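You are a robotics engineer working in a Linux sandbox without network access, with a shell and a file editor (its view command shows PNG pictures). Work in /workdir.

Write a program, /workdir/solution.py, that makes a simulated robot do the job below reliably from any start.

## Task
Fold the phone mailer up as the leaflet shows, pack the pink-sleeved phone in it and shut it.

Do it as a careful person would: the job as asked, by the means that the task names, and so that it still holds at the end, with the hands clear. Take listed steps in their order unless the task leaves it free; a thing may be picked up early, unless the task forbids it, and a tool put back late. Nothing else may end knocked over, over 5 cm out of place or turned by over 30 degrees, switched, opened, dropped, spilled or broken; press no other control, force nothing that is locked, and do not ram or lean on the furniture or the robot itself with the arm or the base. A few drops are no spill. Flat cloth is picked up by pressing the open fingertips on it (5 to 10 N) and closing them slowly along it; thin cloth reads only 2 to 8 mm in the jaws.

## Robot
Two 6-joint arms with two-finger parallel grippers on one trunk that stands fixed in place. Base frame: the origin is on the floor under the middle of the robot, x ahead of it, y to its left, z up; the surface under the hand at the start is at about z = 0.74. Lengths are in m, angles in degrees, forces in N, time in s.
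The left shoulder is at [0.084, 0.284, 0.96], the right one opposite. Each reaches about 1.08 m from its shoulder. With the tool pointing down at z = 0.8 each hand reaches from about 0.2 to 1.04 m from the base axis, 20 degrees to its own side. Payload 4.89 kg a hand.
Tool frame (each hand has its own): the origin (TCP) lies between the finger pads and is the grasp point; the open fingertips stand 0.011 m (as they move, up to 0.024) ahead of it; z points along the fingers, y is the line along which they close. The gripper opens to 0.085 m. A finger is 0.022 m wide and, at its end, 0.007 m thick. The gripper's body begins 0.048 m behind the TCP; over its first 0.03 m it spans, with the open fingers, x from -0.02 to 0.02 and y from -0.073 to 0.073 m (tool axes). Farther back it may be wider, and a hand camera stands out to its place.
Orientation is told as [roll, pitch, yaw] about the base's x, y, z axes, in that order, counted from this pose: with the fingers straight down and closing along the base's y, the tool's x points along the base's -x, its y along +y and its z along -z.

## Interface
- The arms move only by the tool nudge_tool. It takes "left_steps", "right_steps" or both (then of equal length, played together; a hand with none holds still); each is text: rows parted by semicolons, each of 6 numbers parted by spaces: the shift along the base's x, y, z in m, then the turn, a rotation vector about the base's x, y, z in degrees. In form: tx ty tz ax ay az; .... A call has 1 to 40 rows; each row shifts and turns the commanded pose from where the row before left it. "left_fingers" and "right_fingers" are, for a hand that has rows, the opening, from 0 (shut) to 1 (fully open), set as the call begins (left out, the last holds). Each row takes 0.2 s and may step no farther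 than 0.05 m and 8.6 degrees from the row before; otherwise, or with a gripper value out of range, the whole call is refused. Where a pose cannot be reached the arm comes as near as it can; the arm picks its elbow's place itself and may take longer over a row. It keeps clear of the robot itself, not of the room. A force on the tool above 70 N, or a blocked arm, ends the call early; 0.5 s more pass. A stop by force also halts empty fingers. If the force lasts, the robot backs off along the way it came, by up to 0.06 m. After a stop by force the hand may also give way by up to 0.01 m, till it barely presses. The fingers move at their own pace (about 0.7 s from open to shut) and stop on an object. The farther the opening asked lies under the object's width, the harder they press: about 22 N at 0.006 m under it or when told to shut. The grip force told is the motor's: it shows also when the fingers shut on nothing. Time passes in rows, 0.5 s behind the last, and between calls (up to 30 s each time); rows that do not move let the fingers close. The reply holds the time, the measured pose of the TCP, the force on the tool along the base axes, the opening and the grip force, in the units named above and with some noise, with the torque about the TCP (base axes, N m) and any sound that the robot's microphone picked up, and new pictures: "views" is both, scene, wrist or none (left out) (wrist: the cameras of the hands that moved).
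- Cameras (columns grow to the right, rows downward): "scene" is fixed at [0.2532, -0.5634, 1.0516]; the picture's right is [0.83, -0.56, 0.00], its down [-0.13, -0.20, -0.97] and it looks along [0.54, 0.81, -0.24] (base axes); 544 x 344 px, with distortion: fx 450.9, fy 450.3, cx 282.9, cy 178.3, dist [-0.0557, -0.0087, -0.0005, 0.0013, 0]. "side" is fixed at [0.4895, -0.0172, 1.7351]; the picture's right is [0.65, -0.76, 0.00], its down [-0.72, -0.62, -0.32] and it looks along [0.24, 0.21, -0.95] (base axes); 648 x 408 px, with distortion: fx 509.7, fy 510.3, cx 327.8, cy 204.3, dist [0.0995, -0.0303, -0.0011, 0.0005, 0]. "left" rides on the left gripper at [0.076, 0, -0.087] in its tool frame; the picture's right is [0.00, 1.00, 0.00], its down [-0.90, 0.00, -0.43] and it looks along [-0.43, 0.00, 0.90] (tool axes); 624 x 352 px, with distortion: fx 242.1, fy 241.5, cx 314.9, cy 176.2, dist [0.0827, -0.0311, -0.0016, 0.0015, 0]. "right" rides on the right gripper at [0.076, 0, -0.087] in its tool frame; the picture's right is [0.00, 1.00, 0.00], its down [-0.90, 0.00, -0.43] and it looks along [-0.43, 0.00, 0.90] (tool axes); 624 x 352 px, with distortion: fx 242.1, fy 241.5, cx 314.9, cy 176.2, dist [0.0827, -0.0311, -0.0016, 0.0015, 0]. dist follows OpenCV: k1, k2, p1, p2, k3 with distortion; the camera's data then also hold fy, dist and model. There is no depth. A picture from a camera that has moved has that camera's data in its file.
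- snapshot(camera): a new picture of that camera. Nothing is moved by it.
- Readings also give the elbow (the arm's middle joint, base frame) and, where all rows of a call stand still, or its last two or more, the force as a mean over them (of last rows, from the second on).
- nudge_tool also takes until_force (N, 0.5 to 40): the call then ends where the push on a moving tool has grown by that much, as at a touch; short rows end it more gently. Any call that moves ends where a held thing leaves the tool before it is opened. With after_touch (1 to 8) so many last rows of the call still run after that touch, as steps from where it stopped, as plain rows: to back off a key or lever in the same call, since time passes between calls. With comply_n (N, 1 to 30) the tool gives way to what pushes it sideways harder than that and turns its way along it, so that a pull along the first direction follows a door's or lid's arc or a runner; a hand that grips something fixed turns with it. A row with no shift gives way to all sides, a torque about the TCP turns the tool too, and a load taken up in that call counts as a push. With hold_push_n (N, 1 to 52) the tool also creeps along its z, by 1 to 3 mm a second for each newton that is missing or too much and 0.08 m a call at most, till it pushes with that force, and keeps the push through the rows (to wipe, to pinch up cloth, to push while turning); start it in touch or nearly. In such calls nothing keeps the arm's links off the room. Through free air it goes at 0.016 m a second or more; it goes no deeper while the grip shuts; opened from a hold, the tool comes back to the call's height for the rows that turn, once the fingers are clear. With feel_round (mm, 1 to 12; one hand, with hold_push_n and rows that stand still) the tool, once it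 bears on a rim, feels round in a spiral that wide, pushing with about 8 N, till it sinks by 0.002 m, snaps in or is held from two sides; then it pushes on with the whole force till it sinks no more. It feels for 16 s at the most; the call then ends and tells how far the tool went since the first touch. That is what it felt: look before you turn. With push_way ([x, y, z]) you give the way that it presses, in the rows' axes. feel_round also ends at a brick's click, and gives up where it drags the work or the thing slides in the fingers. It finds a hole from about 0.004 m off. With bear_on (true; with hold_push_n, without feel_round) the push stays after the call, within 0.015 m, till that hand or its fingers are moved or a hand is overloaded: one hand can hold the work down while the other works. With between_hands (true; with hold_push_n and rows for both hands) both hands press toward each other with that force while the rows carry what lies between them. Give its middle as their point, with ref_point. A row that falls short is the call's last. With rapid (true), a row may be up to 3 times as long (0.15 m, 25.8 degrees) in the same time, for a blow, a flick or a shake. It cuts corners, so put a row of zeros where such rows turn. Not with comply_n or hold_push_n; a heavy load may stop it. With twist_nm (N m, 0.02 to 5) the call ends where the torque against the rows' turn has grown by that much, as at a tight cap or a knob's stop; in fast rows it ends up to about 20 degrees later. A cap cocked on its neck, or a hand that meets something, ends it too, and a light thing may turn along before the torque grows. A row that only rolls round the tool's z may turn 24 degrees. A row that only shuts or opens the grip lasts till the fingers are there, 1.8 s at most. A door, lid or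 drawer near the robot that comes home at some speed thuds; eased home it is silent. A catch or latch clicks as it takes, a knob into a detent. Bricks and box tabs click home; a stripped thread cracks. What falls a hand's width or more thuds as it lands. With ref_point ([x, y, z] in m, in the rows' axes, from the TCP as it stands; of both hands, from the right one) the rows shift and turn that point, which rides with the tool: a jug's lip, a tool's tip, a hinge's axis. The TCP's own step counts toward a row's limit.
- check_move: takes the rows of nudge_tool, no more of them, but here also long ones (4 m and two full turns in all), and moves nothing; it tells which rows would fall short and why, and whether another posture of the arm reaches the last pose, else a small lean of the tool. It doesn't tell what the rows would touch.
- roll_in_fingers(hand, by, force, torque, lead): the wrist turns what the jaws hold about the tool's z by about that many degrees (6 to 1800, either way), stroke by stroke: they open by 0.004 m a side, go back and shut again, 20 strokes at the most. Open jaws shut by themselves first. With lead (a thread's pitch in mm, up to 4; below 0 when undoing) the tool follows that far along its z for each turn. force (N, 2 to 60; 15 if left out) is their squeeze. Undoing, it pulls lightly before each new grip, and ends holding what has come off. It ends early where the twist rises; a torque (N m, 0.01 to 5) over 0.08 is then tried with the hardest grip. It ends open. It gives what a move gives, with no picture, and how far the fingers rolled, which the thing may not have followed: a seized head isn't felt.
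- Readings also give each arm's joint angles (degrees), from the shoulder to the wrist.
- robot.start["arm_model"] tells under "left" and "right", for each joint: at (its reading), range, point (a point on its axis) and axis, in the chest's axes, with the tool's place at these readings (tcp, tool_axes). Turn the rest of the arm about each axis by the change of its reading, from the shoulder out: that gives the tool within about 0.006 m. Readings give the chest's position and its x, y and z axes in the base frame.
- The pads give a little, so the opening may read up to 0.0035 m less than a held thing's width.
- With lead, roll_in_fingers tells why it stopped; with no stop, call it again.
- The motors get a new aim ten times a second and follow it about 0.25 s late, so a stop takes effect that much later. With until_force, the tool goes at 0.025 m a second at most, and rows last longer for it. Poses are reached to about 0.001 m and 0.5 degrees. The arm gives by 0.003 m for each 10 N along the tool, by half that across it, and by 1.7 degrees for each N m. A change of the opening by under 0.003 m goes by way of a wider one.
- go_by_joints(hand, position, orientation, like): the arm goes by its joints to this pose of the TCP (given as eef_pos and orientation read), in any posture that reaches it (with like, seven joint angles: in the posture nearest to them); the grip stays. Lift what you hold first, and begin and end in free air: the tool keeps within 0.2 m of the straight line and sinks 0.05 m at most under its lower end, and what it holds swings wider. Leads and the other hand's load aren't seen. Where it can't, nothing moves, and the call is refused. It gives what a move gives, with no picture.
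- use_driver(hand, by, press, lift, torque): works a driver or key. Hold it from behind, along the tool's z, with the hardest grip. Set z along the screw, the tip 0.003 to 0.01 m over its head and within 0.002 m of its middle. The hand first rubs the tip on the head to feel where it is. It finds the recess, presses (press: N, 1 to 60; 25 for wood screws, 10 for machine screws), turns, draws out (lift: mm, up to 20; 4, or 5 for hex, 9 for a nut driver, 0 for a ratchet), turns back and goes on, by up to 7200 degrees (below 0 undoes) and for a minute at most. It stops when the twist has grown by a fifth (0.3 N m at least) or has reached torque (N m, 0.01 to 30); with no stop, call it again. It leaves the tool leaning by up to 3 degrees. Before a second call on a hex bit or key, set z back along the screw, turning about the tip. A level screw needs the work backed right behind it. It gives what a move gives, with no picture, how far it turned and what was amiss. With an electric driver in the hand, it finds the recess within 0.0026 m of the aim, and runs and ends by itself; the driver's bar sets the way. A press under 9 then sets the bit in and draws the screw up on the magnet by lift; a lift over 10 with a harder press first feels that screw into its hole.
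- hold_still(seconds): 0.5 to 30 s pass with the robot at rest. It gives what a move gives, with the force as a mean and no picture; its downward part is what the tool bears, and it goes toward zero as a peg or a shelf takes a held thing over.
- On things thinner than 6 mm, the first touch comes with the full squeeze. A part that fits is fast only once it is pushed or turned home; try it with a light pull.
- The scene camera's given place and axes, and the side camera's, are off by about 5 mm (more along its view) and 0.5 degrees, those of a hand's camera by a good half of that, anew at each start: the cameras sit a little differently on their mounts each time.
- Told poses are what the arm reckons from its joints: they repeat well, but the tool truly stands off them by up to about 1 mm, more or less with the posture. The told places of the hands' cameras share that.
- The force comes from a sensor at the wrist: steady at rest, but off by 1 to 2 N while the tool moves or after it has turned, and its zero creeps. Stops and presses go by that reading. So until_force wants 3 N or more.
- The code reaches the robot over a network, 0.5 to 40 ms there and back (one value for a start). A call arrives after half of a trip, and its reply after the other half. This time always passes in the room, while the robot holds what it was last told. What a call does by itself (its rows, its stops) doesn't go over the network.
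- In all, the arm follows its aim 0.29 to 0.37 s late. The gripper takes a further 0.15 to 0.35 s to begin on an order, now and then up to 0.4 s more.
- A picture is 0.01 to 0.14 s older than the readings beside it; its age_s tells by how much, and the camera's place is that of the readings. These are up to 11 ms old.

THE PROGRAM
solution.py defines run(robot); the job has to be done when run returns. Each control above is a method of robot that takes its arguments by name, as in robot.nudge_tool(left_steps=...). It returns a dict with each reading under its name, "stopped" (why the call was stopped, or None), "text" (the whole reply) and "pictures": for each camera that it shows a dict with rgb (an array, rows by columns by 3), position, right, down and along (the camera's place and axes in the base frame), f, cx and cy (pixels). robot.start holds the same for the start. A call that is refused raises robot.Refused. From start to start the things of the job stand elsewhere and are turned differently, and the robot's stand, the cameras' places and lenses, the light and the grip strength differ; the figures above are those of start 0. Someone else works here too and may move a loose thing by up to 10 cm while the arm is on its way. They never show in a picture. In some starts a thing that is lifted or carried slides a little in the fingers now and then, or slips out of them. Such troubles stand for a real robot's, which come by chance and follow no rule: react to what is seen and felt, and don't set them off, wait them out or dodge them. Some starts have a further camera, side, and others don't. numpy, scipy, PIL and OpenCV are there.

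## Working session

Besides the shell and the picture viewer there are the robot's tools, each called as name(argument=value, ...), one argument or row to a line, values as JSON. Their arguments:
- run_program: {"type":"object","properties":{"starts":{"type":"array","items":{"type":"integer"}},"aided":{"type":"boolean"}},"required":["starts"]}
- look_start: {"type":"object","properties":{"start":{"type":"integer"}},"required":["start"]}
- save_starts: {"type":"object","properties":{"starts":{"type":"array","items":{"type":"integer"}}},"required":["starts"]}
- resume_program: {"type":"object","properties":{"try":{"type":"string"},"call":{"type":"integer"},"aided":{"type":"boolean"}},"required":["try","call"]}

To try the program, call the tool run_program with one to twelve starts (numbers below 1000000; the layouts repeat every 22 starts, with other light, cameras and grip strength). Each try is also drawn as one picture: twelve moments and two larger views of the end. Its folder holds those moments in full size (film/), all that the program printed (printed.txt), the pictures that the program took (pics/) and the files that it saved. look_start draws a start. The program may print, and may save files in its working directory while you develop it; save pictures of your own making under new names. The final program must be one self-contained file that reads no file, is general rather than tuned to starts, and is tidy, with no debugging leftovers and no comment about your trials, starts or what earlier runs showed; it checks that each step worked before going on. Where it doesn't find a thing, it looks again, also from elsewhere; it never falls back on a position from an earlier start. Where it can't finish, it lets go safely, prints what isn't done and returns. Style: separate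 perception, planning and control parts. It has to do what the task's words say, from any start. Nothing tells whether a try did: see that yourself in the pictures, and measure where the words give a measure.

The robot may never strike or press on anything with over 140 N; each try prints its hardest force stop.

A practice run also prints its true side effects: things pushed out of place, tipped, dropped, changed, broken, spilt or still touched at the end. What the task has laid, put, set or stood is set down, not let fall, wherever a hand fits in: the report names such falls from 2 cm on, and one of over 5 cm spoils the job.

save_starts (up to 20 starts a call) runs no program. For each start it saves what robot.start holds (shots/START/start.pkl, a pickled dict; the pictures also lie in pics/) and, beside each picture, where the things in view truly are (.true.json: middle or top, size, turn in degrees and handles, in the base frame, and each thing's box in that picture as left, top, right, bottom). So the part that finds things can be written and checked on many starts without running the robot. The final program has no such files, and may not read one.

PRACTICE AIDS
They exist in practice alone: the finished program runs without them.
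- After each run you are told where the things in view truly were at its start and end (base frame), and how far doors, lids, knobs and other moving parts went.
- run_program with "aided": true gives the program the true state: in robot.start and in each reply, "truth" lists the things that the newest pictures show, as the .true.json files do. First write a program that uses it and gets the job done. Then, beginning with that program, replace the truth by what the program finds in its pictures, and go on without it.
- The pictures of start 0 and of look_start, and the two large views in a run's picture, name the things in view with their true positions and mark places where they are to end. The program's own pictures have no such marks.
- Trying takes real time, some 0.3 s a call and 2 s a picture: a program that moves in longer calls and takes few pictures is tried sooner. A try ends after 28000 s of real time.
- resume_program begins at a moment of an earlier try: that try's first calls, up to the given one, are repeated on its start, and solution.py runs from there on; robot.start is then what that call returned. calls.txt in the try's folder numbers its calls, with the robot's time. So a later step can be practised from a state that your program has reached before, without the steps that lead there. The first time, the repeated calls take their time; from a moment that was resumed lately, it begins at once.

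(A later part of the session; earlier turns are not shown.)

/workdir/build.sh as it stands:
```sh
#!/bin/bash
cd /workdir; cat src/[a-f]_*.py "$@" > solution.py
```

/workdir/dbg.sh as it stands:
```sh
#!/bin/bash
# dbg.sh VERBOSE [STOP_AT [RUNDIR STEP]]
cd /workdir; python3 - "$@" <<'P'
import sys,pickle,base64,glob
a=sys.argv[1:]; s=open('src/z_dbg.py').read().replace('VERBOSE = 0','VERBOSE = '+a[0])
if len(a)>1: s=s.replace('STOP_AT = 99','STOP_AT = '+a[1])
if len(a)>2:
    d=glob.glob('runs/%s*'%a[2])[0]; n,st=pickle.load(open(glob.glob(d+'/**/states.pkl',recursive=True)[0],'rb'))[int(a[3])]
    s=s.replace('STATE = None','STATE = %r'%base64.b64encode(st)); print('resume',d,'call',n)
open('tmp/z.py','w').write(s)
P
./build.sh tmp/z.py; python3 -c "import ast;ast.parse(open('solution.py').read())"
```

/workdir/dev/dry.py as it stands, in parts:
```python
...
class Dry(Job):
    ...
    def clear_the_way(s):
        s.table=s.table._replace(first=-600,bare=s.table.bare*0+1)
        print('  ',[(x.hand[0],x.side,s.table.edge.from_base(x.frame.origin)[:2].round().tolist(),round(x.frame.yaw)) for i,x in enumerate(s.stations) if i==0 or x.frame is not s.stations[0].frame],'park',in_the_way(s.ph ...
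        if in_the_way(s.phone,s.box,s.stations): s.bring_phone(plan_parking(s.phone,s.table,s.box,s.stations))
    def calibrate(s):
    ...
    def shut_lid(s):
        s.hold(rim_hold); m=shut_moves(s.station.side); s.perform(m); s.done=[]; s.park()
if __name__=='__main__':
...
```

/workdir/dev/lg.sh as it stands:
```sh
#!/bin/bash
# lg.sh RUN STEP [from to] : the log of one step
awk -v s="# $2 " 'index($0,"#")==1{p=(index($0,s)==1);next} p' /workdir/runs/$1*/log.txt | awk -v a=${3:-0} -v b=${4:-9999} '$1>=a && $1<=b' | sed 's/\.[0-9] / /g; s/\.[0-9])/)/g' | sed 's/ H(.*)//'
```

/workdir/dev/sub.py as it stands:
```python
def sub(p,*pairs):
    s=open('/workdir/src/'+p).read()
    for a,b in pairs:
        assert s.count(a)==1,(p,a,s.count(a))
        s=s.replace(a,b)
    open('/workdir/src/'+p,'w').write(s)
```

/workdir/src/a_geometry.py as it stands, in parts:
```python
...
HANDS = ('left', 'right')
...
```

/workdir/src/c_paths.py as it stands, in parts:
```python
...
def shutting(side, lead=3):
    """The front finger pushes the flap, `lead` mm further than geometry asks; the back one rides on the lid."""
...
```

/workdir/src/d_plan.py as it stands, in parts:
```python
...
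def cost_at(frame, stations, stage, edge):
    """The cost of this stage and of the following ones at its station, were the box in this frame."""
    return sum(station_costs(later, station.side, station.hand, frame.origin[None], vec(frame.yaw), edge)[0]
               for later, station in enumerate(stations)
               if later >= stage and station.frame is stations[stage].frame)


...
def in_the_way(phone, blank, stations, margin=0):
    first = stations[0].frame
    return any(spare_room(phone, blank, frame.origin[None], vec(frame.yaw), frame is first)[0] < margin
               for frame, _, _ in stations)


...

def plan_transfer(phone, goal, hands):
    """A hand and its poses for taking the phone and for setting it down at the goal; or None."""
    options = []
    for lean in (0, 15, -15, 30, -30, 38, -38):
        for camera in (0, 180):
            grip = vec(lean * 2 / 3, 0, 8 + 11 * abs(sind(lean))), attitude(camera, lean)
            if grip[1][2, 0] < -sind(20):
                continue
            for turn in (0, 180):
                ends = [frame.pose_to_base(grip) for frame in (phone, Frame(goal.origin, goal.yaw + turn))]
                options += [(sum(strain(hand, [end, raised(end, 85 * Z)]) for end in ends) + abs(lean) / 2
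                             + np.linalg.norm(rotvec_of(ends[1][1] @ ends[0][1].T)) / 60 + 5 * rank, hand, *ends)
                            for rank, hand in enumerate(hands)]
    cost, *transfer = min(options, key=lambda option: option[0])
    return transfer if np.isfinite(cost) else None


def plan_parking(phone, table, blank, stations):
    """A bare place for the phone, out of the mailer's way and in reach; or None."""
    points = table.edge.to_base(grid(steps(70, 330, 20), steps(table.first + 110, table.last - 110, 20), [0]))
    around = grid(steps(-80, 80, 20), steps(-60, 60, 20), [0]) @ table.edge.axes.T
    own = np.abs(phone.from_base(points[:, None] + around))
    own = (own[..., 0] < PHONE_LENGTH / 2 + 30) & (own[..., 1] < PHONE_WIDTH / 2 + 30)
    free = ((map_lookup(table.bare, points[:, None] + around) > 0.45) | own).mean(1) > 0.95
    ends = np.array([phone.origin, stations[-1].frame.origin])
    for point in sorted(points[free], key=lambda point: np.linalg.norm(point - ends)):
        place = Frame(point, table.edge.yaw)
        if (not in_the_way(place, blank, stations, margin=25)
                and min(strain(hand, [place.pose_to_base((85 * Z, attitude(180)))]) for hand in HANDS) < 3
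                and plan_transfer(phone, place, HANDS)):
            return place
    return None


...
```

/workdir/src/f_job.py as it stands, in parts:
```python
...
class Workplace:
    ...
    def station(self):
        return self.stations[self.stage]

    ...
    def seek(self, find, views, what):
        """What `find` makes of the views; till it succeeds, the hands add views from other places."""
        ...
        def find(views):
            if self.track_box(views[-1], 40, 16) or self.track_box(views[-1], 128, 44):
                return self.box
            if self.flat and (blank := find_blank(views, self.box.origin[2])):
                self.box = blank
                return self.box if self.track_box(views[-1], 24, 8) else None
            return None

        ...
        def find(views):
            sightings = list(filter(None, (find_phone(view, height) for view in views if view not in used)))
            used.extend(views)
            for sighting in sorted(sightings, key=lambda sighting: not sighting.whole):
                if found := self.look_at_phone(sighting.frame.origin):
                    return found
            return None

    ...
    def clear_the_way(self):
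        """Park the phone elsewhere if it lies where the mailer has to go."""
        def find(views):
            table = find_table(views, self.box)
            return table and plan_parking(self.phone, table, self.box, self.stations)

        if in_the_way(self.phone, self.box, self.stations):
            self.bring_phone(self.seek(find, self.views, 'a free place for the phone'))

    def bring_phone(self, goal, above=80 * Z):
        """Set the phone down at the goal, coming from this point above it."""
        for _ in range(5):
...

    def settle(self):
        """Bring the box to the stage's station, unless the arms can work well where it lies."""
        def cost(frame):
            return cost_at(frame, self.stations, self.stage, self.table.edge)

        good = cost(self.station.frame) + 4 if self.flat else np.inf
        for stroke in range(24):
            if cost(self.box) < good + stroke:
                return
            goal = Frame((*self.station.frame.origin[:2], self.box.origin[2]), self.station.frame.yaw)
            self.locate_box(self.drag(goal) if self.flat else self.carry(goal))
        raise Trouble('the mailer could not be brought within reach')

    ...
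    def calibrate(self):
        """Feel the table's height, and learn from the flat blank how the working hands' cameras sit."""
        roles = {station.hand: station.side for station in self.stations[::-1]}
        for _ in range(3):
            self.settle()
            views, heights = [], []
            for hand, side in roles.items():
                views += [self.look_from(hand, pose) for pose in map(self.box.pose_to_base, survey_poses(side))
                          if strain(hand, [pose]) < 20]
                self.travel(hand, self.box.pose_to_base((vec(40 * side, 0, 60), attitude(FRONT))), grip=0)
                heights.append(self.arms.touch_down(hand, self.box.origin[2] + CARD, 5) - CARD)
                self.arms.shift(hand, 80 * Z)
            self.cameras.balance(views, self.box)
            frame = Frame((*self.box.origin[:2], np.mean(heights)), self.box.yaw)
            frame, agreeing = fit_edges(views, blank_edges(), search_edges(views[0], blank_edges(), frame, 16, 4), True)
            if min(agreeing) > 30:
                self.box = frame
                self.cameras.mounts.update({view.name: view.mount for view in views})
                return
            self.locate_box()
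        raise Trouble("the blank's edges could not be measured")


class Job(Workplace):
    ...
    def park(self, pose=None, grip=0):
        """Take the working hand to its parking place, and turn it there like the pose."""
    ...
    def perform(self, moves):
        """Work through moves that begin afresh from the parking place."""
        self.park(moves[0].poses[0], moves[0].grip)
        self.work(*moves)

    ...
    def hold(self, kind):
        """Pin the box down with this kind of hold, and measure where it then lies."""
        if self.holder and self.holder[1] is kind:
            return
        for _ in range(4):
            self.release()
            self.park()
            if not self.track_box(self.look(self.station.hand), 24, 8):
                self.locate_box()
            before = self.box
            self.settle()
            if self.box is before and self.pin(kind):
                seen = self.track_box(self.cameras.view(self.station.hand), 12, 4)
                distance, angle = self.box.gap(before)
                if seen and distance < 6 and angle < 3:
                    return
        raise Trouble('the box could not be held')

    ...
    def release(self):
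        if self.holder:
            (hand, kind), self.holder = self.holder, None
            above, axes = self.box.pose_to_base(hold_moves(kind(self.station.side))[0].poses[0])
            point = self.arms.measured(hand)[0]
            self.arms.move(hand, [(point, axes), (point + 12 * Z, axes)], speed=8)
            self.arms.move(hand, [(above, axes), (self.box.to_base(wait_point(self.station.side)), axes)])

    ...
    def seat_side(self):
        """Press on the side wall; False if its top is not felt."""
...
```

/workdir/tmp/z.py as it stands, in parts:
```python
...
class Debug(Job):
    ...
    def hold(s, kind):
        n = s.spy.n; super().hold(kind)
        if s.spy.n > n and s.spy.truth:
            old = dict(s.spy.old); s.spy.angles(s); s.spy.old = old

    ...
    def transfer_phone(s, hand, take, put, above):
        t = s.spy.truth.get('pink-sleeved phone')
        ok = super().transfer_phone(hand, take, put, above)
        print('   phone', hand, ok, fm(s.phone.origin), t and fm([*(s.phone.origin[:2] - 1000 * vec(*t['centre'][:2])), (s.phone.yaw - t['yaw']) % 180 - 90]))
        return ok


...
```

resume_program(
  try="044_start25",
  call=417,
  aided=true,
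)

```text
start 25: the program ran to its end; ended at 847 s after 32 calls; force stops 0; side effects: none; picture: runs/046_start25/film.png
truly, at the start (base frame, m): phone mailer middle [0.745, -0.055, 0.741], turned -77.0 degrees; pink-sleeved phone middle [0.694, 0.408, 0.75], turned 115.0 degrees; phone mailer inside top [0.749, -0.054, 0.743], turned -77.0 degrees; phone mailer right front ear middle [0.691, -0.197, 0.741], turned to -0.0 degrees (shut 90.0, open 0.0); phone mailer right inner wall middle [0.788, -0.239, 0.741], turned to 0.0 degrees (shut 90.0, open 0.0); phone mailer right wall top middle [0.781, -0.211, 0.741], turned to 0.0 degrees (shut 90.0, open 0.0); phone mailer right outer wall middle [0.774, -0.182, 0.741], turned to -0.0 degrees (shut 90.0, open 0.0); phone mailer front wall middle [0.662, -0.074, 0.741], turned to 0.0 degrees (shut 90.0, open 0.0); phone mailer right back ear middle [0.855, -0.159, 0.741], turned to 0.0 degrees (shut 90.0, open 0.0); phone mailer left inner wall middle [0.703, 0.129, 0.741], turned to 0.0 degrees (shut 90.0, open 0.0); phone mailer left front ear middle [0.635, 0.049, 0.741], turned to -0.0 degrees (shut 90.0, open 0.0); phone mailer left wall top middle [0.709, 0.101, 0.741], turned to 0.0 degrees (shut 90.0, open 0.0); phone mailer left outer wall middle [0.716, 0.072, 0.741], turned to -0.0 degrees (shut 90.0, open 0.0); phone mailer back wall middle [0.829, -0.036, 0.741], turned to -0.0 degrees (shut 90.0, open 0.0); phone mailer right lid wing middle [0.937, -0.125, 0.741], turned to 0.0 degrees (shut 90.0, open 0.0)
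truly, at the end (base frame, m): phone mailer middle [0.66, -0.082, 0.741], turned -76.0 degrees; pink-sleeved phone middle [0.66, -0.085, 0.753], turned -166.0 degrees; phone mailer inside top [0.664, -0.081, 0.743], turned -76.0 degrees; phone mailer front wall middle [0.602, -0.096, 0.768], turned to 88.6 degrees (shut 90.0, open 0.0); phone mailer tuck flap middle [0.606, -0.095, 0.771], turned to 87.8 degrees (shut 90.0, open 0.0); phone mailer right wall top middle [0.684, -0.179, 0.795], turned to 89.2 degrees (shut 90.0, open 0.0); phone mailer lid middle [0.663, -0.081, 0.795], turned to 91.3 degrees (shut 90.0, open 0.0); phone mailer right lid wing middle [0.682, -0.168, 0.776], turned to 100.4 degrees (shut 90.0, open 0.0); phone mailer right inner wall middle [0.683, -0.176, 0.769], turned to 90.0 degrees (shut 90.0, open 0.0); phone mailer right outer wall middle [0.685, -0.183, 0.768], turned to 89.5 degrees (shut 90.0, open 0.0); phone mailer left wall top middle [0.636, 0.015, 0.795], turned to 87.4 degrees (shut 90.0, open 0.0); phone mailer left outer wall middle [0.635, 0.019, 0.768], turned to 89.5 degrees (shut 90.0, open 0.0); phone mailer left inner wall middle [0.637, 0.012, 0.769], turned to 91.8 degrees (shut 90.0, open 0.0); phone mailer left lid wing middle [0.64, 0.004, 0.776], turned to 100.3 degrees (shut 90.0, open 0.0); phone mailer back wall middle [0.718, -0.068, 0.768], turned to 88.7 degrees (shut 90.0, open 0.0)
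truly, parts that move: phone mailer right front ear turns from 90 (shut) to 0 (open) degrees: -0 at the start, -0 to 89.5 on the way, 89.5 at the end; phone mailer right inner wall turns from 90 (shut) to 0 (open) degrees: 0 at the start, 0 to 90 on the way, 90 at the end; phone mailer right wall top turns from 90 (shut) to 0 (open) degrees: 0 at the start, 0 to 89.2 on the way, 89.2 at the end; phone mailer right outer wall turns from 90 (shut) to 0 (open) degrees: -0 at the start, -0 to 89.5 on the way, 89.5 at the end; phone mailer front wall turns from 90 (shut) to 0 (open) degrees: 0 at the start, 0 to 88.7 on the way, 88.6 at the end; phone mailer right back ear turns from 90 (shut) to 0 (open) degrees: 0 at the start, 0 to 0 on the way, 0 at the end; phone mailer left inner wall turns from 90 (shut) to 0 (open) degrees: 0 at the start, 0 to 92 on the way, 91.8 at the end; phone mailer left front ear turns from 90 (shut) to 0 (open) degrees: -0 at the start, -0 to 90.9 on the way, 89.5 at the end
16@417 the lid err(0.3 0.4 0.2) BW=89 L=91 TF=88
DONE t=845
```

```bash
cd /workdir; dev/lg.sh 046_start25 16 431 462 | cut -c1-90
```

```text
431 s err(0 0 0)
432 n r(158 -59 170) F(-4 1 1) o46
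433 n r(-16 179 169) F(-3 1 2) o46
434 n r(-15 -31 123) F(-4 2 3) o46 TF=56 L=48 BW=92
435 n r(-15 -17 70) F(-2 -7 5) o47 TF=117 L=79 BW=84
436 n r(-15 -37 72) F(-3 4 4) o46 TF=95 L=76 BW=86
437 n r(-15 -52 43) F(-4 -0 4) o46 TF=88 L=91 BW=89
438 h r(-15 -52 43) F(-3 0 3) o46
439 n r(-15 -52 51) F(-3 1 2) o46
440 n r(-14 -52 119) F(-3 0 1) o46
441 n r(160 -59 171) F(-0 -0 -0) o0
442 n l(-104 -5 65) F(-3 14 -6) o0
443 n l(-149 -50 115) F(-3 15 -5) o0
444 n l(-303 -229 240) F(-2 12 -5) o0
445 h r(160 -58 170) F(-0 0 -0) o0
446 n r(161 -58 170) F(-0 0 -0) o0
447 s err(-0 -2 -1)
448 s err(0 0 0)
449 n r(75 -279 239) F(-1 0 0) o0
```

```bash
cd /workdir && dev/lg.sh 044_start43 15 | cut -c1-100; grep -a 'phone\|plan\|in box' runs/044_start43/printed.txt; python3 - <<'E'
s=open('/workdir/dev/dry.py').read()
s=s.replace("s.hold(rim_hold); m=shut_moves(s.station.side); s.perform(m); s.done=[]; s.park()","s.hold(rim_hold); a,b,c=shutting(s.station.side); s.perform(a+[b]+c); s.done=[]; s.park()\n    def seat_side(s): super().seat_side(); return True\n    def transfer_phone(s,h,take,put,above):\n        print('   transfer',h,'up in box',(-put[1][:,2]@s.box.axes).round(2),'cam',(put[1][:,0]@s.box.axes).round(2)); return super().transfer_phone(h,take,put,above)")
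open('/workdir/dev/dry.py','w').write(s)
E
(python3 dev/dry.py 0 1 2 3 4 5 6 7 8 9 10 > tmp/dry_a.txt 2>&1 &) ; timeout 560 python3 dev/dry.py 11 12 13 14 15 16 17 18 19 20 21 > tmp/dry_b.txt 2>&1; sleep 5; cat tmp/dry_a.txt tmp/dry_b.txt | cut -c1-170
```

```text
370 n r(-159 -60 170) F(0 1 -0) o0
371 n l(35 -7 16) F(-0 -1 0) o0
372 n l(150 -49 114) F(-0 -1 0) o0
373 n l(564 -106 238) F(-1 -1 0) o0
374 n r(71 -347 239) F(-0 -0 1) o85
375 n r(71 -347 240) F(0 0 0) o85
376 s err(1 1 0)
377 n r(-0 -475 95) F(-1 2 0) o85
378 n r(-0 -475 39) F(-0 1 -1) o85
379 n r(-0 -475 15) F(-0 -0 1) o85
380 n r(-1 -474 17) F(0 -0 1) o56
381 n r(-0 -474 96) F(-0 -0 -1) o56
382 n r(-25 -26 98) F(-0 -0 -0) o56
383 n r(-26 -1 30) F(-0 -1 0) o56 L=-23
384 n r(-26 -2 27) F(0 1 0) o56: the force on the tool changed
385 n r(-26 -2 28) F(-1 2 3) o66 L=-30 LLW=97
386 n r(-25 -27 106) F(-0 0 -0) o66 L=-27
387 n r(-0 -69 169) F(1 -0 -1) o85
388 n r(-0 -69 169) F(1 -0 -2) o85
389 s err(5 -2 5)
390 s err(5 -2 5)
plan r+1 (684.6 -269.9 255.1) r-1 (603.4 -365.4 115.1) r+1 (589.2 -351.3 245.1) r-1 (617.5 -379.5 135.1)
   phone right True (953.9 -15.6 739.9) (-2.1 4.4 -0.3)
   in box (-1.1 -5.8 3.0) -1.6
15@369 the phone err(5.6 -2.2 5.7) LLW=97 L=-27 TF=45
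   [('l', -1, [90.0, -5.0], 270)] park False
   0 0 fold in two ears {'l work wing-1': 5}
   0 1 fold in two ears {'r work wing+1': 5}
   transfer left up in box [0. 0. 1.] cam [1. 0. 0.]
   0 3 pack the phone {'l front': -3, 'l back': -1, 'l lid': 0}
   0 3 end {'l side-1': -3}
0 calls 281 t 577 drags 1 carries 0 tmax 476 low out 35 [-189.  102.]
   [('r', 1, [60.0, -80.0], 269)] park False
   1 0 fold in two ears {'r work wing+1': 5}
   1 1 fold in two ears {'l work wing-1': 5}
   transfer left up in box [0. 0. 1.] cam [ 1. -0.  0.]
   1 3 pack the phone {'l front': -3, 'l back': -1, 'l lid': 0}
   1 3 end {'r side+1': -3}
1 calls 282 t 575 drags 1 carries 0 tmax 411 low out 35 [-189.  102.]
   [('r', 1, [60.0, -30.0], 270)] park False
   2 0 fold in two ears {'r work wing+1': 5}
   2 1 fold in two ears {'l work wing-1': 5}
   transfer left up in box [0. 0. 1.] cam [1. 0. 0.]
   2 3 pack the phone {'l front': -3, 'l back': -1, 'l lid': 0}
   2 3 end {'r side+1': -3}
2 calls 290 t 586 drags 2 carries 0 tmax 476 low out 35 [-189. -102.]
   [('l', -1, [90.0, -20.0], 279)] park False
   3 0 fold in two ears {'l work wing-1': 5}
   3 1 fold in two ears {'r work wing+1': 5}
   transfer left up in box [0. 0. 1.] cam [1. 0. 0.]
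   3 3 pack the phone {'l front': -3, 'l back': -1, 'l lid': 0}
   3 3 end {'l side-1': -3}
3 calls 282 t 576 drags 1 carries 0 tmax 566 low out 35 [189. 102.]
   [('l', -1, [120.0, -105.0], 275), ('l', 1, [120.0, -55.0], 75), ('l', -1, [100.0, -55.0], 295), ('l', 1, [140.0, -55.0], 55)] park False
   4 0 fold in two ears {'l work wing-1': 5}
   4 1 fold in two ears {'l work wing+1': 5}
   transfer left up in box [0.26 0.   0.97] cam [ 0.97  0.   -0.26]
   4 3 pack the phone {'l front': -4, 'l back': -2, 'l lid': 0}
   4 3 shut the lid {'arms': 10}
   4 3 end {'r side-1': -3}
4 calls 301 t 675 drags 1 carries 3 tmax 610 low out 35 [189. 102.]
   [('l', -1, [60.0, -105.0], 270)] park False
   5 0 fold in two ears {'l work wing-1': 5}
   5 1 fold in two ears {'r work wing+1': 5}
   transfer left up in box [0. 0. 1.] cam [-1.  0.  0.]
   5 3 pack the phone {'l front': -3, 'l back': -1, 'l lid': 0}
   5 3 end {'l side-1': -3}
5 calls 288 t 588 drags 2 carries 0 tmax 395 low out 35 [-189. -102.]
   [('r', -1, [110.0, 185.0], 125), ('r', 1, [110.0, 210.0], 265), ('r', -1, [120.0, 260.0], 115), ('r', 1, [120.0, 360.0], 265)] park True
   transfer right up in box [0.12 0.23 0.97] cam [-0.44 -0.86  0.26]
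   6 0 fold in two ears {'r work wing-1': 5}
   6 1 fold in two ears {'r work wing+1': 5}
   transfer right up in box [0.26 0.   0.97] cam [ 0.97  0.   -0.26]
   6 3 pack the phone {'r front': -4, 'r back': -2, 'r lid': 0}
   6 3 end {'l side-1': -3}
6 calls 326 t 702 drags 3 carries 3 tmax 603 low out 35 [189. 102.]
   [('r', 1, [90.0, -165.0], 260)] park False
   7 0 fold in two ears {'r work wing+1': 5}
   7 1 fold in two ears {'l work wing-1': 5}
   transfer left up in box [0. 0. 1.] cam [-1.  0.  0.]
   7 3 pack the phone {'l front': -3, 'l back': -1, 'l lid': 0}
   7 3 end {'r side+1': -3}
7 calls 294 t 591 drags 3 carries 0 tmax 350 low out 35 [ 189. -102.]
   [('r', -1, [110.0, 100.0], 125), ('r', 1, [120.0, 150.0], 275), ('r', -1, [120.0, 175.0], 115), ('r', 1, [130.0, 275.0], 265)] park True
   transfer right up in box [0.12 0.23 0.97] cam [-0.43 -0.86  0.26]
   8 0 fold in two ears {'r work wing-1': 5, 'arms': 19}
   8 1 fold in two ears {'r work wing+1': 5}
   transfer right up in box [0.26 0.   0.97] cam [ 0.97 -0.   -0.26]
   8 3 pack the phone {'r front': -4, 'r back': -2, 'r lid': 0}
   8 3 end {'l side-1': -3}
8 calls 326 t 700 drags 3 carries 3 tmax 522 low out 35 [-189.  102.]
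   [('l', -1, [90.0, -0.0], 270)] park False
   9 0 fold in two ears {'l work wing-1': 5}
   9 1 fold in two ears {'r work wing+1': 5}
   transfer left up in box [0. 0. 1.] cam [ 1. -0.  0.]
   9 3 pack the phone {'l front': -3, 'l back': -1, 'l lid': 0}
   9 3 end {'l side-1': -3}
9 calls 281 t 575 drags 1 carries 0 tmax 483 low out 35 [-189.  102.]
   [('r', 1, [70.0, -140.0], 270)] park False
   10 0 fold in two ears {'r work wing+1': 5}
   10 1 fold in two ears {'l work wing-1': 5}
   transfer left up in box [0. 0. 1.] cam [-1.  0.  0.]
   10 3 pack the phone {'l front': -3, 'l back': -1, 'l lid': 0}
   10 3 end {'r side+1': -3}
10 calls 282 t 575 drags 1 carries 0 tmax 394 low out 35 [-189. -102.]
   [('r', -1, [90.0, 90.0], 125), ('r', 1, [110.0, 215.0], 285), ('r', -1, [100.0, 215.0], 125), ('r', 1, [110.0, 240.0], 265)] park True
   transfer right up in box [0. 0. 1.] cam [ 0.29 -0.96  0.  ]
   11 0 fold in two ears {'r work wing-1': 5}
   11 1 fold in two ears {'r work wing+1': 5}
   transfer right up in box [0. 0. 1.] cam [-1.  0.  0.]
   11 3 pack the phone {'r front': -3, 'r back': -1, 'r lid': 0}
   11 3 end {'l side-1': -3}
11 calls 317 t 680 drags 2 carries 3 tmax 481 low out 35 [ 189. -102.]
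   [('r', 1, [80.0, -75.0], 270)] park False
   12 0 fold in two ears {'r work wing+1': 5}
   12 1 fold in two ears {'l work wing-1': 5}
   transfer left up in box [0. 0. 1.] cam [ 1. -0.  0.]
   12 3 pack the phone {'l front': -3, 'l back': -1, 'l lid': 0}
   12 3 end {'r side+1': -3}
12 calls 282 t 578 drags 1 carries 0 tmax 426 low out 35 [-189.  102.]
   [('r', 1, [100.0, 10.0], 270)] park False
   13 0 fold in two ears {'r work wing+1': 5}
   13 1 fold in two ears {'l work wing-1': 5}
   transfer left up in box [0. 0. 1.] cam [ 1. -0.  0.]
   13 3 pack the phone {'l front': -3, 'l back': -1, 'l lid': 0}
   13 3 end {'r side+1': -3}
13 calls 283 t 580 drags 1 carries 0 tmax 630 low out 35 [-189.  102.]
   [('r', 1, [90.0, -55.0], 270)] park False
   14 0 fold in two ears {'r work wing+1': 5}
   14 1 fold in two ears {'l work wing-1': 5}
   transfer left up in box [0. 0. 1.] cam [1. 0. 0.]
   14 3 pack the phone {'l front': -3, 'l back': -1, 'l lid': 0}
   14 3 end {'r side+1': -3}
14 calls 282 t 576 drags 1 carries 0 tmax 434 low out 35 [189. 102.]
   [('r', 1, [100.0, -20.0], 269)] park False
   15 0 fold in two ears {'r work wing+1': 5}
   15 1 fold in two ears {'l work wing-1': 5}
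   transfer left up in box [0. 0. 1.] cam [-1.  0.  0.]
   15 3 pack the phone {'l front': -3, 'l back': -1, 'l lid': 0}
   15 3 end {'r side+1': -3}
15 calls 283 t 578 drags 1 carries 0 tmax 472 low out 35 [-189. -102.]
   [('r', 1, [60.0, 0.0], 270)] park False
   16 0 fold in two ears {'r work wing+1': 5}
   16 1 fold in two ears {'l work wing-1': 5}
   transfer left up in box [0. 0. 1.] cam [-1. -0.  0.]
   16 3 pack the phone {'l front': -3, 'l back': -1, 'l lid': 0}
   16 3 end {'r side+1': -3}
16 calls 290 t 587 drags 2 carries 0 tmax 531 low out 35 [ 189. -102.]
   [('l', -1, [100.0, 25.0], 270)] park False
   17 0 fold in two ears {'l work wing-1': 5}
   17 1 fold in two ears {'r work wing+1': 5}
   transfer left up in box [0. 0. 1.] cam [-1.  0.  0.]
   17 3 pack the phone {'l front': -3, 'l back': -1, 'l lid': 0}
   17 3 end {'l side-1': -3}
17 calls 281 t 575 drags 1 carries 0 tmax 505 low out 35 [-189.  102.]
   [('l', -1, [90.0, -60.0], 269)] park True
   transfer left up in box [0. 0. 1.] cam [-0.45 -0.89  0.  ]
   18 0 fold in two ears {'l work wing-1': 5}
   18 1 fold in two ears {'r work wing+1': 5}
   transfer left up in box [0. 0. 1.] cam [ 1. -0.  0.]
   18 3 pack the phone {'l front': -3, 'l back': -1, 'l lid': 0}
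   18 3 end {'l side-1': -3}
18 calls 293 t 593 drags 1 carries 0 tmax 415 low out 35 [-189.  102.]
   [('l', -1, [100.0, -15.0], 270)] park False
   19 0 fold in two ears {'l work wing-1': 5}
   19 1 fold in two ears {'r work wing+1': 5}
   transfer left up in box [0. 0. 1.] cam [ 1. -0.  0.]
   19 3 pack the phone {'l front': -3, 'l back': -1, 'l lid': 0}
   19 3 end {'l side-1': -3}
19 calls 281 t 578 drags 1 carries 0 tmax 464 low out 35 [-189. -102.]
   [('l', -1, [100.0, -5.0], 270)] park False
   20 0 fold in two ears {'l work wing-1': 5}
   20 1 fold in two ears {'r work wing+1': 5}
   transfer left up in box [0. 0. 1.] cam [ 1. -0.  0.]
   20 3 pack the phone {'l front': -3, 'l back': -1, 'l lid': 0}
   20 3 end {'l side-1': -3}
20 calls 281 t 577 drags 1 carries 0 tmax 491 low out 35 [189. 102.]
   [('r', 1, [120.0, -70.0], 255), ('r', -1, [130.0, -145.0], 105), ('r', 1, [100.0, -145.0], 245), ('r', -1, [140.0, -170.0], 125)] park False
   21 0 fold in two ears {'r work wing+1': 5}
   21 1 fold in two ears {'r work wing-1': 5}
   transfer right up in box [-0.62 -0.    0.79] cam [0.79 0.   0.62]
   21 3 pack the phone {'r wing-1': -7, 'r back': -3, 'r front': -5, 'r lid': -1, 'r flap': 9}
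   21 3 shut the lid {'arms': 10}
   21 3 end {'l side+1': -3}
21 calls 307 t 669 drags 2 carries 3 tmax 306 low out 35 [189. 102.]
```

```bash
cd /workdir && python3 - <<'E'
exec(open('dev/sub.py').read())
sub('d_plan.py',
('''def plan_transfer(phone, goal, hands):
    """A hand and its poses for taking the phone and for setting it down at the goal; or None."""
    options = []
    for lean in (0, 15, -15, 30, -30, 38, -38):
''','''def plan_transfer(phone, goal, hands, leans=(0, 15, -15, 30, -30, 38, -38)):
    """A hand and its poses for taking the phone and for setting it down at the goal; or None."""
    options = []
    for lean in leans:
'''),
('''def plan_parking(''','''def easy_to_pack(phone, stations):
    """Whether a hand can bring the phone to the box while it is upright enough to miss the lid's wings."""
    return plan_transfer(phone, stations[-1].frame, HANDS, (0, 15, -15)) is not None


def plan_parking('''),
('''                and plan_transfer(phone, place, HANDS)):''','''                and easy_to_pack(place, stations) and plan_transfer(phone, place, HANDS)):'''))
sub('f_job.py',
('''        """Park the phone elsewhere if it lies where the mailer has to go."""''','''        """Park the phone elsewhere if it lies where the mailer has to go, or is awkward to reach."""'''),
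('''            self.bring_phone(self.seek(find, self.views, 'a free place for the phone'))
''','''            self.bring_phone(self.seek(find, self.views, 'a free place for the phone'))
        elif not easy_to_pack(self.phone, self.stations) and (place := find(self.views)):
            self.bring_phone(place)
'''))
s=open('dev/dry.py').read()
s=s.replace("if in_the_way(s.phone,s.box,s.stations): s.bring","if in_the_way(s.phone,s.box,s.stations) or not easy_to_pack(s.phone,s.stations): s.bring")
open('dev/dry.py','w').write(s)
E
python3 dev/dry.py 21 2>&1 | cut -c1-150; for r in 044_start22 044_start25; do echo == $r; dev/lg.sh $r 3 | head -34 | grep -v '(1[45][0-9] \|(-1[45][0-9] \|160 ' | cut -c1-70; done
```

```text
   [('r', 1, [120.0, -70.0], 255), ('r', -1, [130.0, -145.0], 105), ('r', 1, [100.0, -145.0], 245), ('r', -1, [140.0, -170.0], 125)] park False
   transfer right up in box [-0.34  0.52  0.79] cam [ 0.43 -0.66  0.62]
   21 0 fold in two ears {'r work wing+1': 5}
   21 1 fold in two ears {'r work wing-1': 5}
   transfer right up in box [0. 0. 1.] cam [1. 0. 0.]
   21 3 pack the phone {'r front': -3, 'r back': -1, 'r lid': 0}
   21 3 shut the lid {'arms': 10}
   21 3 end {'l side+1': -3}
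21 calls 319 t 694 drags 2 carries 3 tmax 306 low out 35 [189. 102.]
== 044_start22
75 s err(1 -1 -0)
76 n r(129 0 69) F(2 -1 -0) o85
77 n r(130 1 17) F(2 -0 0) o85
78 n r(130 1 3) F(0 0 1) o85: the force on the tool change
79 n r(130 1 2) F(1 -0 8) o85
80 n r(130 1 2) F(-0 -0 8) o85
81 n r(130 1 2) F(0 1 10) o85
82 n r(132 -1 2) F(-2 2 8) o85
83 n r(134 -4 8) F(0 0 -1) o85
84 n r(133 -4 69) F(0 0 -0) o85
85 n r(56 -2 240) F(-0 0 -1) o85
86 n r(56 -2 240) F(-0 0 -0) o85
87 s err(2 -2 0)
91 s err(1 -1 -0)
94 n l(0 -57 84) F(-0 0 0) o0
95 n l(-0 -30 15) F(-0 0 0) o0
96 n l(0 -30 8) F(-0 -0 7) o0
97 n l(0 -29 7) F(-1 -9 27) o0
98 n l(0 -29 7) F(-2 -7 29) o0
99 s err(1 -2 0)
100 s err(1 -1 0)
102 n r(119 230 0) F(-1 1 -0) o0
103 n r(116 224 2) F(-1 10 -0) o0
104 n r(117 223 2) F(0 14 -0) o0
105 n r(116 203 64) F(3 11 3) o0 RLW=4 BW=3 L=33
== 044_start25
78 s err(0 0 0)
79 n l(-130 0 69) F(1 -7 2) o85
80 n l(-130 0 16) F(1 -7 2) o85
81 n l(-130 0 2) F(-0 -0 0) o85: the force on the tool changed
82 n l(-130 0 2) F(-2 -2 10) o85
83 n l(-130 0 2) F(-1 -0 12) o85
84 n l(-128 -1 1) F(-1 3 9) o85
85 n l(-129 -4 8) F(0 -0 -1) o85
86 n l(-128 -4 68) F(0 0 -1) o85
87 n l(-59 1 239) F(-4 11 -5) o85
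88 n l(-59 1 239) F(-3 11 -5) o85
89 s err(2 -6 -1)
90 n l(-129 -0 70) F(0 -0 -0) o85
91 n l(-129 -0 16) F(0 -0 -0) o85
92 n l(-129 -0 2) F(0 -0 0) o85: the force on the tool changed
93 n l(-129 -0 2) F(-1 -1 8) o85
94 n l(-129 -0 2) F(2 -0 8) o85
95 n l(-129 0 2) F(-0 -0 10) o85
96 n l(-128 -0 2) F(-0 -0 10) o85
97 n l(-128 -0 8) F(0 0 -0) o85
98 n l(-128 -0 69) F(-0 0 -0) o85
99 n l(-59 1 240) F(-3 11 -4) o85
100 n l(-59 2 240) F(-3 11 -4) o85
101 s err(2 -5 -1)
105 s err(0 -0 0)
106 n l(-130 -0 69) F(-0 -0 0) o85
107 n l(-130 -0 16) F(-0 0 -0) o85
108 n l(-130 -0 2) F(0 -0 0) o85: the force on the tool changed
```

```bash
cd /workdir && python3 - <<'E'
exec(open('dev/sub.py').read())
sub('f_job.py',
('''    def settle(self):
        """Bring the box to the stage's station, unless the arms can work well where it lies."""
        def cost(frame):
            return cost_at(frame, self.stations, self.stage, self.table.edge)

        good = cost(self.station.frame) + 4 if self.flat else np.inf
        for stroke in range(24):
            if cost(self.box) < good + stroke:
                return
''','''    def settle(self, slack=5):
        """Bring the box to the stage's station, unless the arms can work nearly as well where it lies."""
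        def cost(frame):
            return cost_at(frame, self.stations, self.stage, self.table.edge)

        best = cost(self.station.frame) if self.flat else np.inf
        for stroke in range(24):
            if cost(self.box) < best + (4 + stroke if stroke else slack):
                return
'''),
('''        for _ in range(4):
            self.release()
            self.park()''','''        for _ in range(6):
            self.release()
            self.park()'''),
('''            self.settle()
            if self.box is before and''','''            self.settle(slack=22)
            if self.box is before and'''))
E
./dbg.sh 0
```

```text
(no output)
```

run_program(
  starts=[27,30,31,32,34,35,50,55,65,48],
  aided=true,
)

```text
start 27: the program ran to its end; ended at 196 s after 127 calls; force stops 0; side effects: none; picture: runs/047_start27/film.png
truly, at the start (base frame, m): phone mailer middle [0.752, 0.131, 0.741], turned -71.0 degrees; pink-sleeved phone middle [0.857, 0.428, 0.75], turned 55.0 degrees; phone mailer inside top [0.756, 0.133, 0.743], turned -71.0 degrees; phone mailer left inner wall middle [0.69, 0.31, 0.741], turned to 0.0 degrees (shut 90.0, open 0.0); phone mailer left wall top middle [0.699, 0.282, 0.741], turned to 0.0 degrees (shut 90.0, open 0.0); phone mailer left outer wall middle [0.709, 0.254, 0.741], turned to -0.0 degrees (shut 90.0, open 0.0); phone mailer left front ear middle [0.631, 0.222, 0.741], turned to -0.0 degrees (shut 90.0, open 0.0); phone mailer left back ear middle [0.79, 0.278, 0.741], turned to 0.0 degrees (shut 90.0, open 0.0); phone mailer right front ear middle [0.714, -0.015, 0.741], turned to -0.0 degrees (shut 90.0, open 0.0); phone mailer left lid wing middle [0.877, 0.293, 0.741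], turned to 0.0 degrees (shut 90.0, open 0.0); phone mailer front wall middle [0.672, 0.103, 0.741], turned to 0.0 degrees (shut 90.0, open 0.0); phone mailer right wall top middle [0.805, -0.02, 0.741], turned to 0.0 degrees (shut 90.0, open 0.0); phone mailer right outer wall middle [0.795, 0.009, 0.741], turned to -0.0 degrees (shut 90.0, open 0.0); phone mailer right inner wall middle [0.815, -0.047, 0.741], turned to 0.0 degrees (shut 90.0, open 0.0); phone mailer back wall middle [0.833, 0.16, 0.741], turned to -0.0 degrees (shut 90.0, open 0.0)
truly, at the end (base frame, m): phone mailer middle [0.196, 0.228, 0.086], turned 147.0 degrees; pink-sleeved phone middle [0.857, 0.428, 0.75], turned 55.0 degrees; phone mailer inside top [0.198, 0.231, 0.086], turned 147.0 degrees
truly, parts that move: phone mailer left inner wall turns from 90 (shut) to 0 (open) degrees: 0 at the start, 0 to 0 on the way, 0 at the end; phone mailer left wall top turns from 90 (shut) to 0 (open) degrees: 0 at the start, 0 to 0.3 on the way, 0.3 at the end; phone mailer left outer wall turns from 90 (shut) to 0 (open) degrees: -0 at the start, -0 to 0.1 on the way, 0 at the end; phone mailer left front ear turns from 90 (shut) to 0 (open) degrees: -0 at the start, -0 to -0 on the way, 0 at the end; phone mailer left back ear turns from 90 (shut) to 0 (open) degrees: 0 at the start, 0 to 0 on the way, 0 at the end; phone mailer right front ear turns from 90 (shut) to 0 (open) degrees: -0 at the start, -0 to 0.1 on the way, 0.1 at the end; phone mailer left lid wing turns from 90 (shut) to 0 (open) degrees: 0 at the start, 0 to 6.7 on the way, 1.4 at the end; phone mailer front wall turns from 90 (shut) to 0 (open) degrees: 0 at the start, 0 to 0.1 on the way, 0.1 at the end
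plan l-1 (671.2 39.0 270.7)
calib [101, 110, 116, 113, 95, 83, 63, 107] z 740.0 r(-2.6 -3.7 -3.4 0.4 0.1 0.1) l(0.7 0.2 -2.3 0.1 -0.2 0.2)
2@10 within reach err(0.6 -0.6 0.0) 
TROUBLE in step 3 @95 raise the back wall call 121 : the wall jams instead of rising err(1.0 0.9 -0.3) BW=36 L=118 TF=-43
   !!126 heard: thud

start 30: the program ran to its end; ended at 238 s after 148 calls; force stops 0; side effects: none; picture: runs/047_start30/film.png
truly, at the start (base frame, m): phone mailer middle [0.479, -0.571, 0.741], turned -108.0 degrees; pink-sleeved phone middle [0.674, -0.317, 0.75], turned -116.0 degrees; phone mailer inside top [0.482, -0.572, 0.743], turned -108.0 degrees; phone mailer front wall middle [0.397, -0.545, 0.741], turned to 0.0 degrees (shut 90.0, open 0.0); phone mailer back wall middle [0.56, -0.597, 0.741], turned to -0.0 degrees (shut 90.0, open 0.0); phone mailer left outer wall middle [0.518, -0.447, 0.741], turned to -0.0 degrees (shut 90.0, open 0.0); phone mailer left front ear middle [0.436, -0.426, 0.741], turned to -0.0 degrees (shut 90.0, open 0.0); phone mailer right outer wall middle [0.439, -0.695, 0.741], turned to -0.0 degrees (shut 90.0, open 0.0); phone mailer left back ear middle [0.597, -0.477, 0.741], turned to 0.0 degrees (shut 90.0, open 0.0); phone mailer left wall top middle [0.527, -0.419, 0.741], turned to 0.0 degrees (shut 90.0, open 0.0); phone mailer right front ear middle [0.36, -0.666, 0.741], turned to -0.0 degrees (shut 90.0, open 0.0); phone mailer right back ear middle [0.521, -0.717, 0.741], turned to 0.0 degrees (shut 90.0, open 0.0); phone mailer right wall top middle [0.43, -0.724, 0.741], turned to 0.0 degrees (shut 90.0, open 0.0); phone mailer left inner wall middle [0.536, -0.391, 0.741],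 turned to 0.0 degrees (shut 90.0, open 0.0); phone mailer lid middle [0.64, -0.622, 0.741], turned to -0.0 degrees (shut 90.0, open 0.0); phone mailer right inner wall middle [0.421, -0.752, 0.741], turned to 0.0 degrees (shut 90.0, open 0.0)
truly, at the end (base frame, m): phone mailer middle [0.533, -0.429, 0.741], turned 136.0 degrees; pink-sleeved phone middle [0.241, -0.748, 0.75], turned -135.0 degrees; phone mailer inside top [0.53, -0.432, 0.743], turned 136.0 degrees; phone mailer tuck flap middle [0.448, -0.517, 0.897], turned to -17.1 degrees (shut 90.0, open 0.0); phone mailer lid middle [0.456, -0.509, 0.818], turned to 65.9 degrees (shut 90.0, open 0.0); phone mailer right lid wing middle [0.376, -0.432, 0.82], turned to 0.1 degrees (shut 90.0, open 0.0); phone mailer left lid wing middle [0.536, -0.586, 0.82], turned to 1.4 degrees (shut 90.0, open 0.0); phone mailer back wall middle [0.475, -0.49, 0.751], turned to 21.2 degrees (shut 90.0, open 0.0); phone mailer right back ear middle [0.385, -0.401, 0.751], turned to 0.0 degrees (shut 90.0, open 0.0); phone mailer right outer wall middle [0.44, -0.339, 0.742], turned to 0.0 degrees (shut 90.0, open 0.0); phone mailer left back ear middle [0.566, -0.576, 0.751], turned to 0.1 degrees (shut 90.0, open 0.0); phone mailer right wall top middle [0.418, -0.318, 0.742], turned to -0.0 degrees (shut 90.0, open 0.0); phone mailer front wall middle [0.593, -0.368, 0.742], turned to 0.1 degrees (shut 90.0, open 0.0); phone mailer right inner wall middle [0.397, -0.298, 0.742], turned to -0.0 degrees (shut 90.0, open 0.0); phone mailer left outer wall middle [0.627, -0.52, 0.742], turned to 0.0 degrees (shut 90.0, open 0.0); phone mailer right front ear middle [0.501, -0.281, 0.742], turned to 0.0 degrees (shut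 90.0, open 0.0)
truly, parts that move: phone mailer front wall turns from 90 (shut) to 0 (open) degrees: 0 at the start, 0 to 0.1 on the way, 0.1 at the end; phone mailer back wall turns from 90 (shut) to 0 (open) degrees: -0 at the start, -0 to 48.9 on the way, 21.2 at the end; phone mailer left outer wall turns from 90 (shut) to 0 (open) degrees: -0 at the start, -0 to -0 on the way, 0 at the end; phone mailer left front ear turns from 90 (shut) to 0 (open) degrees: -0 at the start, -0 to 0.1 on the way, 0.1 at the end; phone mailer right outer wall turns from 90 (shut) to 0 (open) degrees: -0 at the start, -0 to 0.1 on the way, 0 at the end; phone mailer left back ear turns from 90 (shut) to 0 (open) degrees: 0 at the start, 0 to 0.1 on the way, 0.1 at the end; phone mailer left wall top turns from 90 (shut) to 0 (open) degrees: 0 at the start, 0 to 0.9 on the way, 0.8 at the end; phone mailer right front ear turns from 90 (shut) to 0 (open) degrees: -0 at the start, -0 to -0 on the way, 0 at the end
plan r-1 (503.9 -463.5 124.4) r+1 (582.3 -400.7 274.4) r-1 (582.3 -400.7 114.4) r+1 (635.9 -348.2 264.4)
   phone right True (672.0 -319.5 740.0) (-2.0 -2.5 0.4)
   track74 r 40 [7] False err(15.7 -43.6 -27.4)
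calib [69, 67, 82, 60] z 739.6 r(1.2 -2.3 -3.9 0.2 -0.2 -0.0)
2@29 within reach err(-0.8 0.4 -0.2) 
TROUBLE in step 3 @114 raise the back wall call 142 : the wall jams instead of rising err(-1.1 1.0 -0.6) BW=24 L=131 TF=-44

start 31: the program ran to its end; ended at 156 s after 106 calls; force stops 0; side effects: none; picture: runs/047_start31/film.png
truly, at the start (base frame, m): phone mailer middle [0.719, 0.025, 0.741], turned -92.0 degrees; pink-sleeved phone middle [0.719, 0.349, 0.75], turned 103.0 degrees; phone mailer inside top [0.723, 0.025, 0.743], turned -92.0 degrees; phone mailer right front ear middle [0.63, -0.097, 0.741], turned to -0.0 degrees (shut 90.0, open 0.0); phone mailer right inner wall middle [0.711, -0.164, 0.741], turned to 0.0 degrees (shut 90.0, open 0.0); phone mailer right wall top middle [0.712, -0.134, 0.741], turned to 0.0 degrees (shut 90.0, open 0.0); phone mailer right outer wall middle [0.714, -0.105, 0.741], turned to -0.0 degrees (shut 90.0, open 0.0); phone mailer left front ear middle [0.64, 0.155, 0.741], turned to -0.0 degrees (shut 90.0, open 0.0); phone mailer left inner wall middle [0.727, 0.214, 0.741], turned to 0.0 degrees (shut 90.0, open 0.0); phone mailer left wall top middle [0.726, 0.185, 0.741], turned to 0.0 degrees (shut 90.0, open 0.0); phone mailer right back ear middle [0.798, -0.104, 0.741], turned to 0.0 degrees (shut 90.0, open 0.0); phone mailer front wall middle [0.634, 0.029, 0.741], turned to 0.0 degrees (shut 90.0, open 0.0); phone mailer left outer wall middle [0.725, 0.155, 0.741], turned to -0.0 degrees (shut 90.0, open 0.0); phone mailer back wall middle [0.805, 0.022, 0.741], turned to -0.0 degrees (shut 90.0, open 0.0); phone mailer right lid wing middle [0.885, -0.093, 0.741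], turned to 0.0 degrees (shut 90.0, open 0.0); phone mailer left back ear middle [0.809, 0.147, 0.741], turned to 0.0 degrees (shut 90.0, open 0.0)
truly, at the end (base frame, m): phone mailer middle [0.329, -0.17, 0.073], turned -152.0 degrees; pink-sleeved phone middle [0.719, 0.349, 0.75], turned 103.0 degrees; phone mailer inside top [0.327, -0.166, 0.074], turned -152.0 degrees
truly, parts that move: phone mailer right front ear turns from 90 (shut) to 0 (open) degrees: -0 at the start, -0 to -0 on the way, 0 at the end; phone mailer right inner wall turns from 90 (shut) to 0 (open) degrees: 0 at the start, 0 to 0 on the way, -0 at the end; phone mailer right wall top turns from 90 (shut) to 0 (open) degrees: 0 at the start, 0 to 0.3 on the way, 0.3 at the end; phone mailer right outer wall turns from 90 (shut) to 0 (open) degrees: -0 at the start, -0 to -0 on the way, 0 at the end; phone mailer left front ear turns from 90 (shut) to 0 (open) degrees: -0 at the start, -0 to -0 on the way, 0 at the end; phone mailer left inner wall turns from 90 (shut) to 0 (open) degrees: 0 at the start, 0 to 0 on the way, -0 at the end; phone mailer left wall top turns from 90 (shut) to 0 (open) degrees: 0 at the start, 0 to 0 on the way, -0 at the end; phone mailer right back ear turns from 90 (shut) to 0 (open) degrees: 0 at the start, 0 to 0 on the way, 0 at the end
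plan l-1 (662.1 40.5 269.5)
calib [103, 93, 104, 109, 105, 83, 63, 92] z 739.6 r(2.8 -0.1 2.8 0.4 0.2 -0.2) l(0.7 -0.3 -3.8 0.3 -0.1 -0.1)
2@10 within reach err(0.1 -0.8 0.1) 
TROUBLE in step 3 @71 raise the back wall call 100 : the wall jams instead of rising err(-0.3 -0.1 -0.3) BW=41 L=113 TF=-43
   !!105 heard: thud

start 32: the program ran to its end; ended at 786 s after 408 calls; force stops 0; side effects: none; picture: runs/047_start32/film.png
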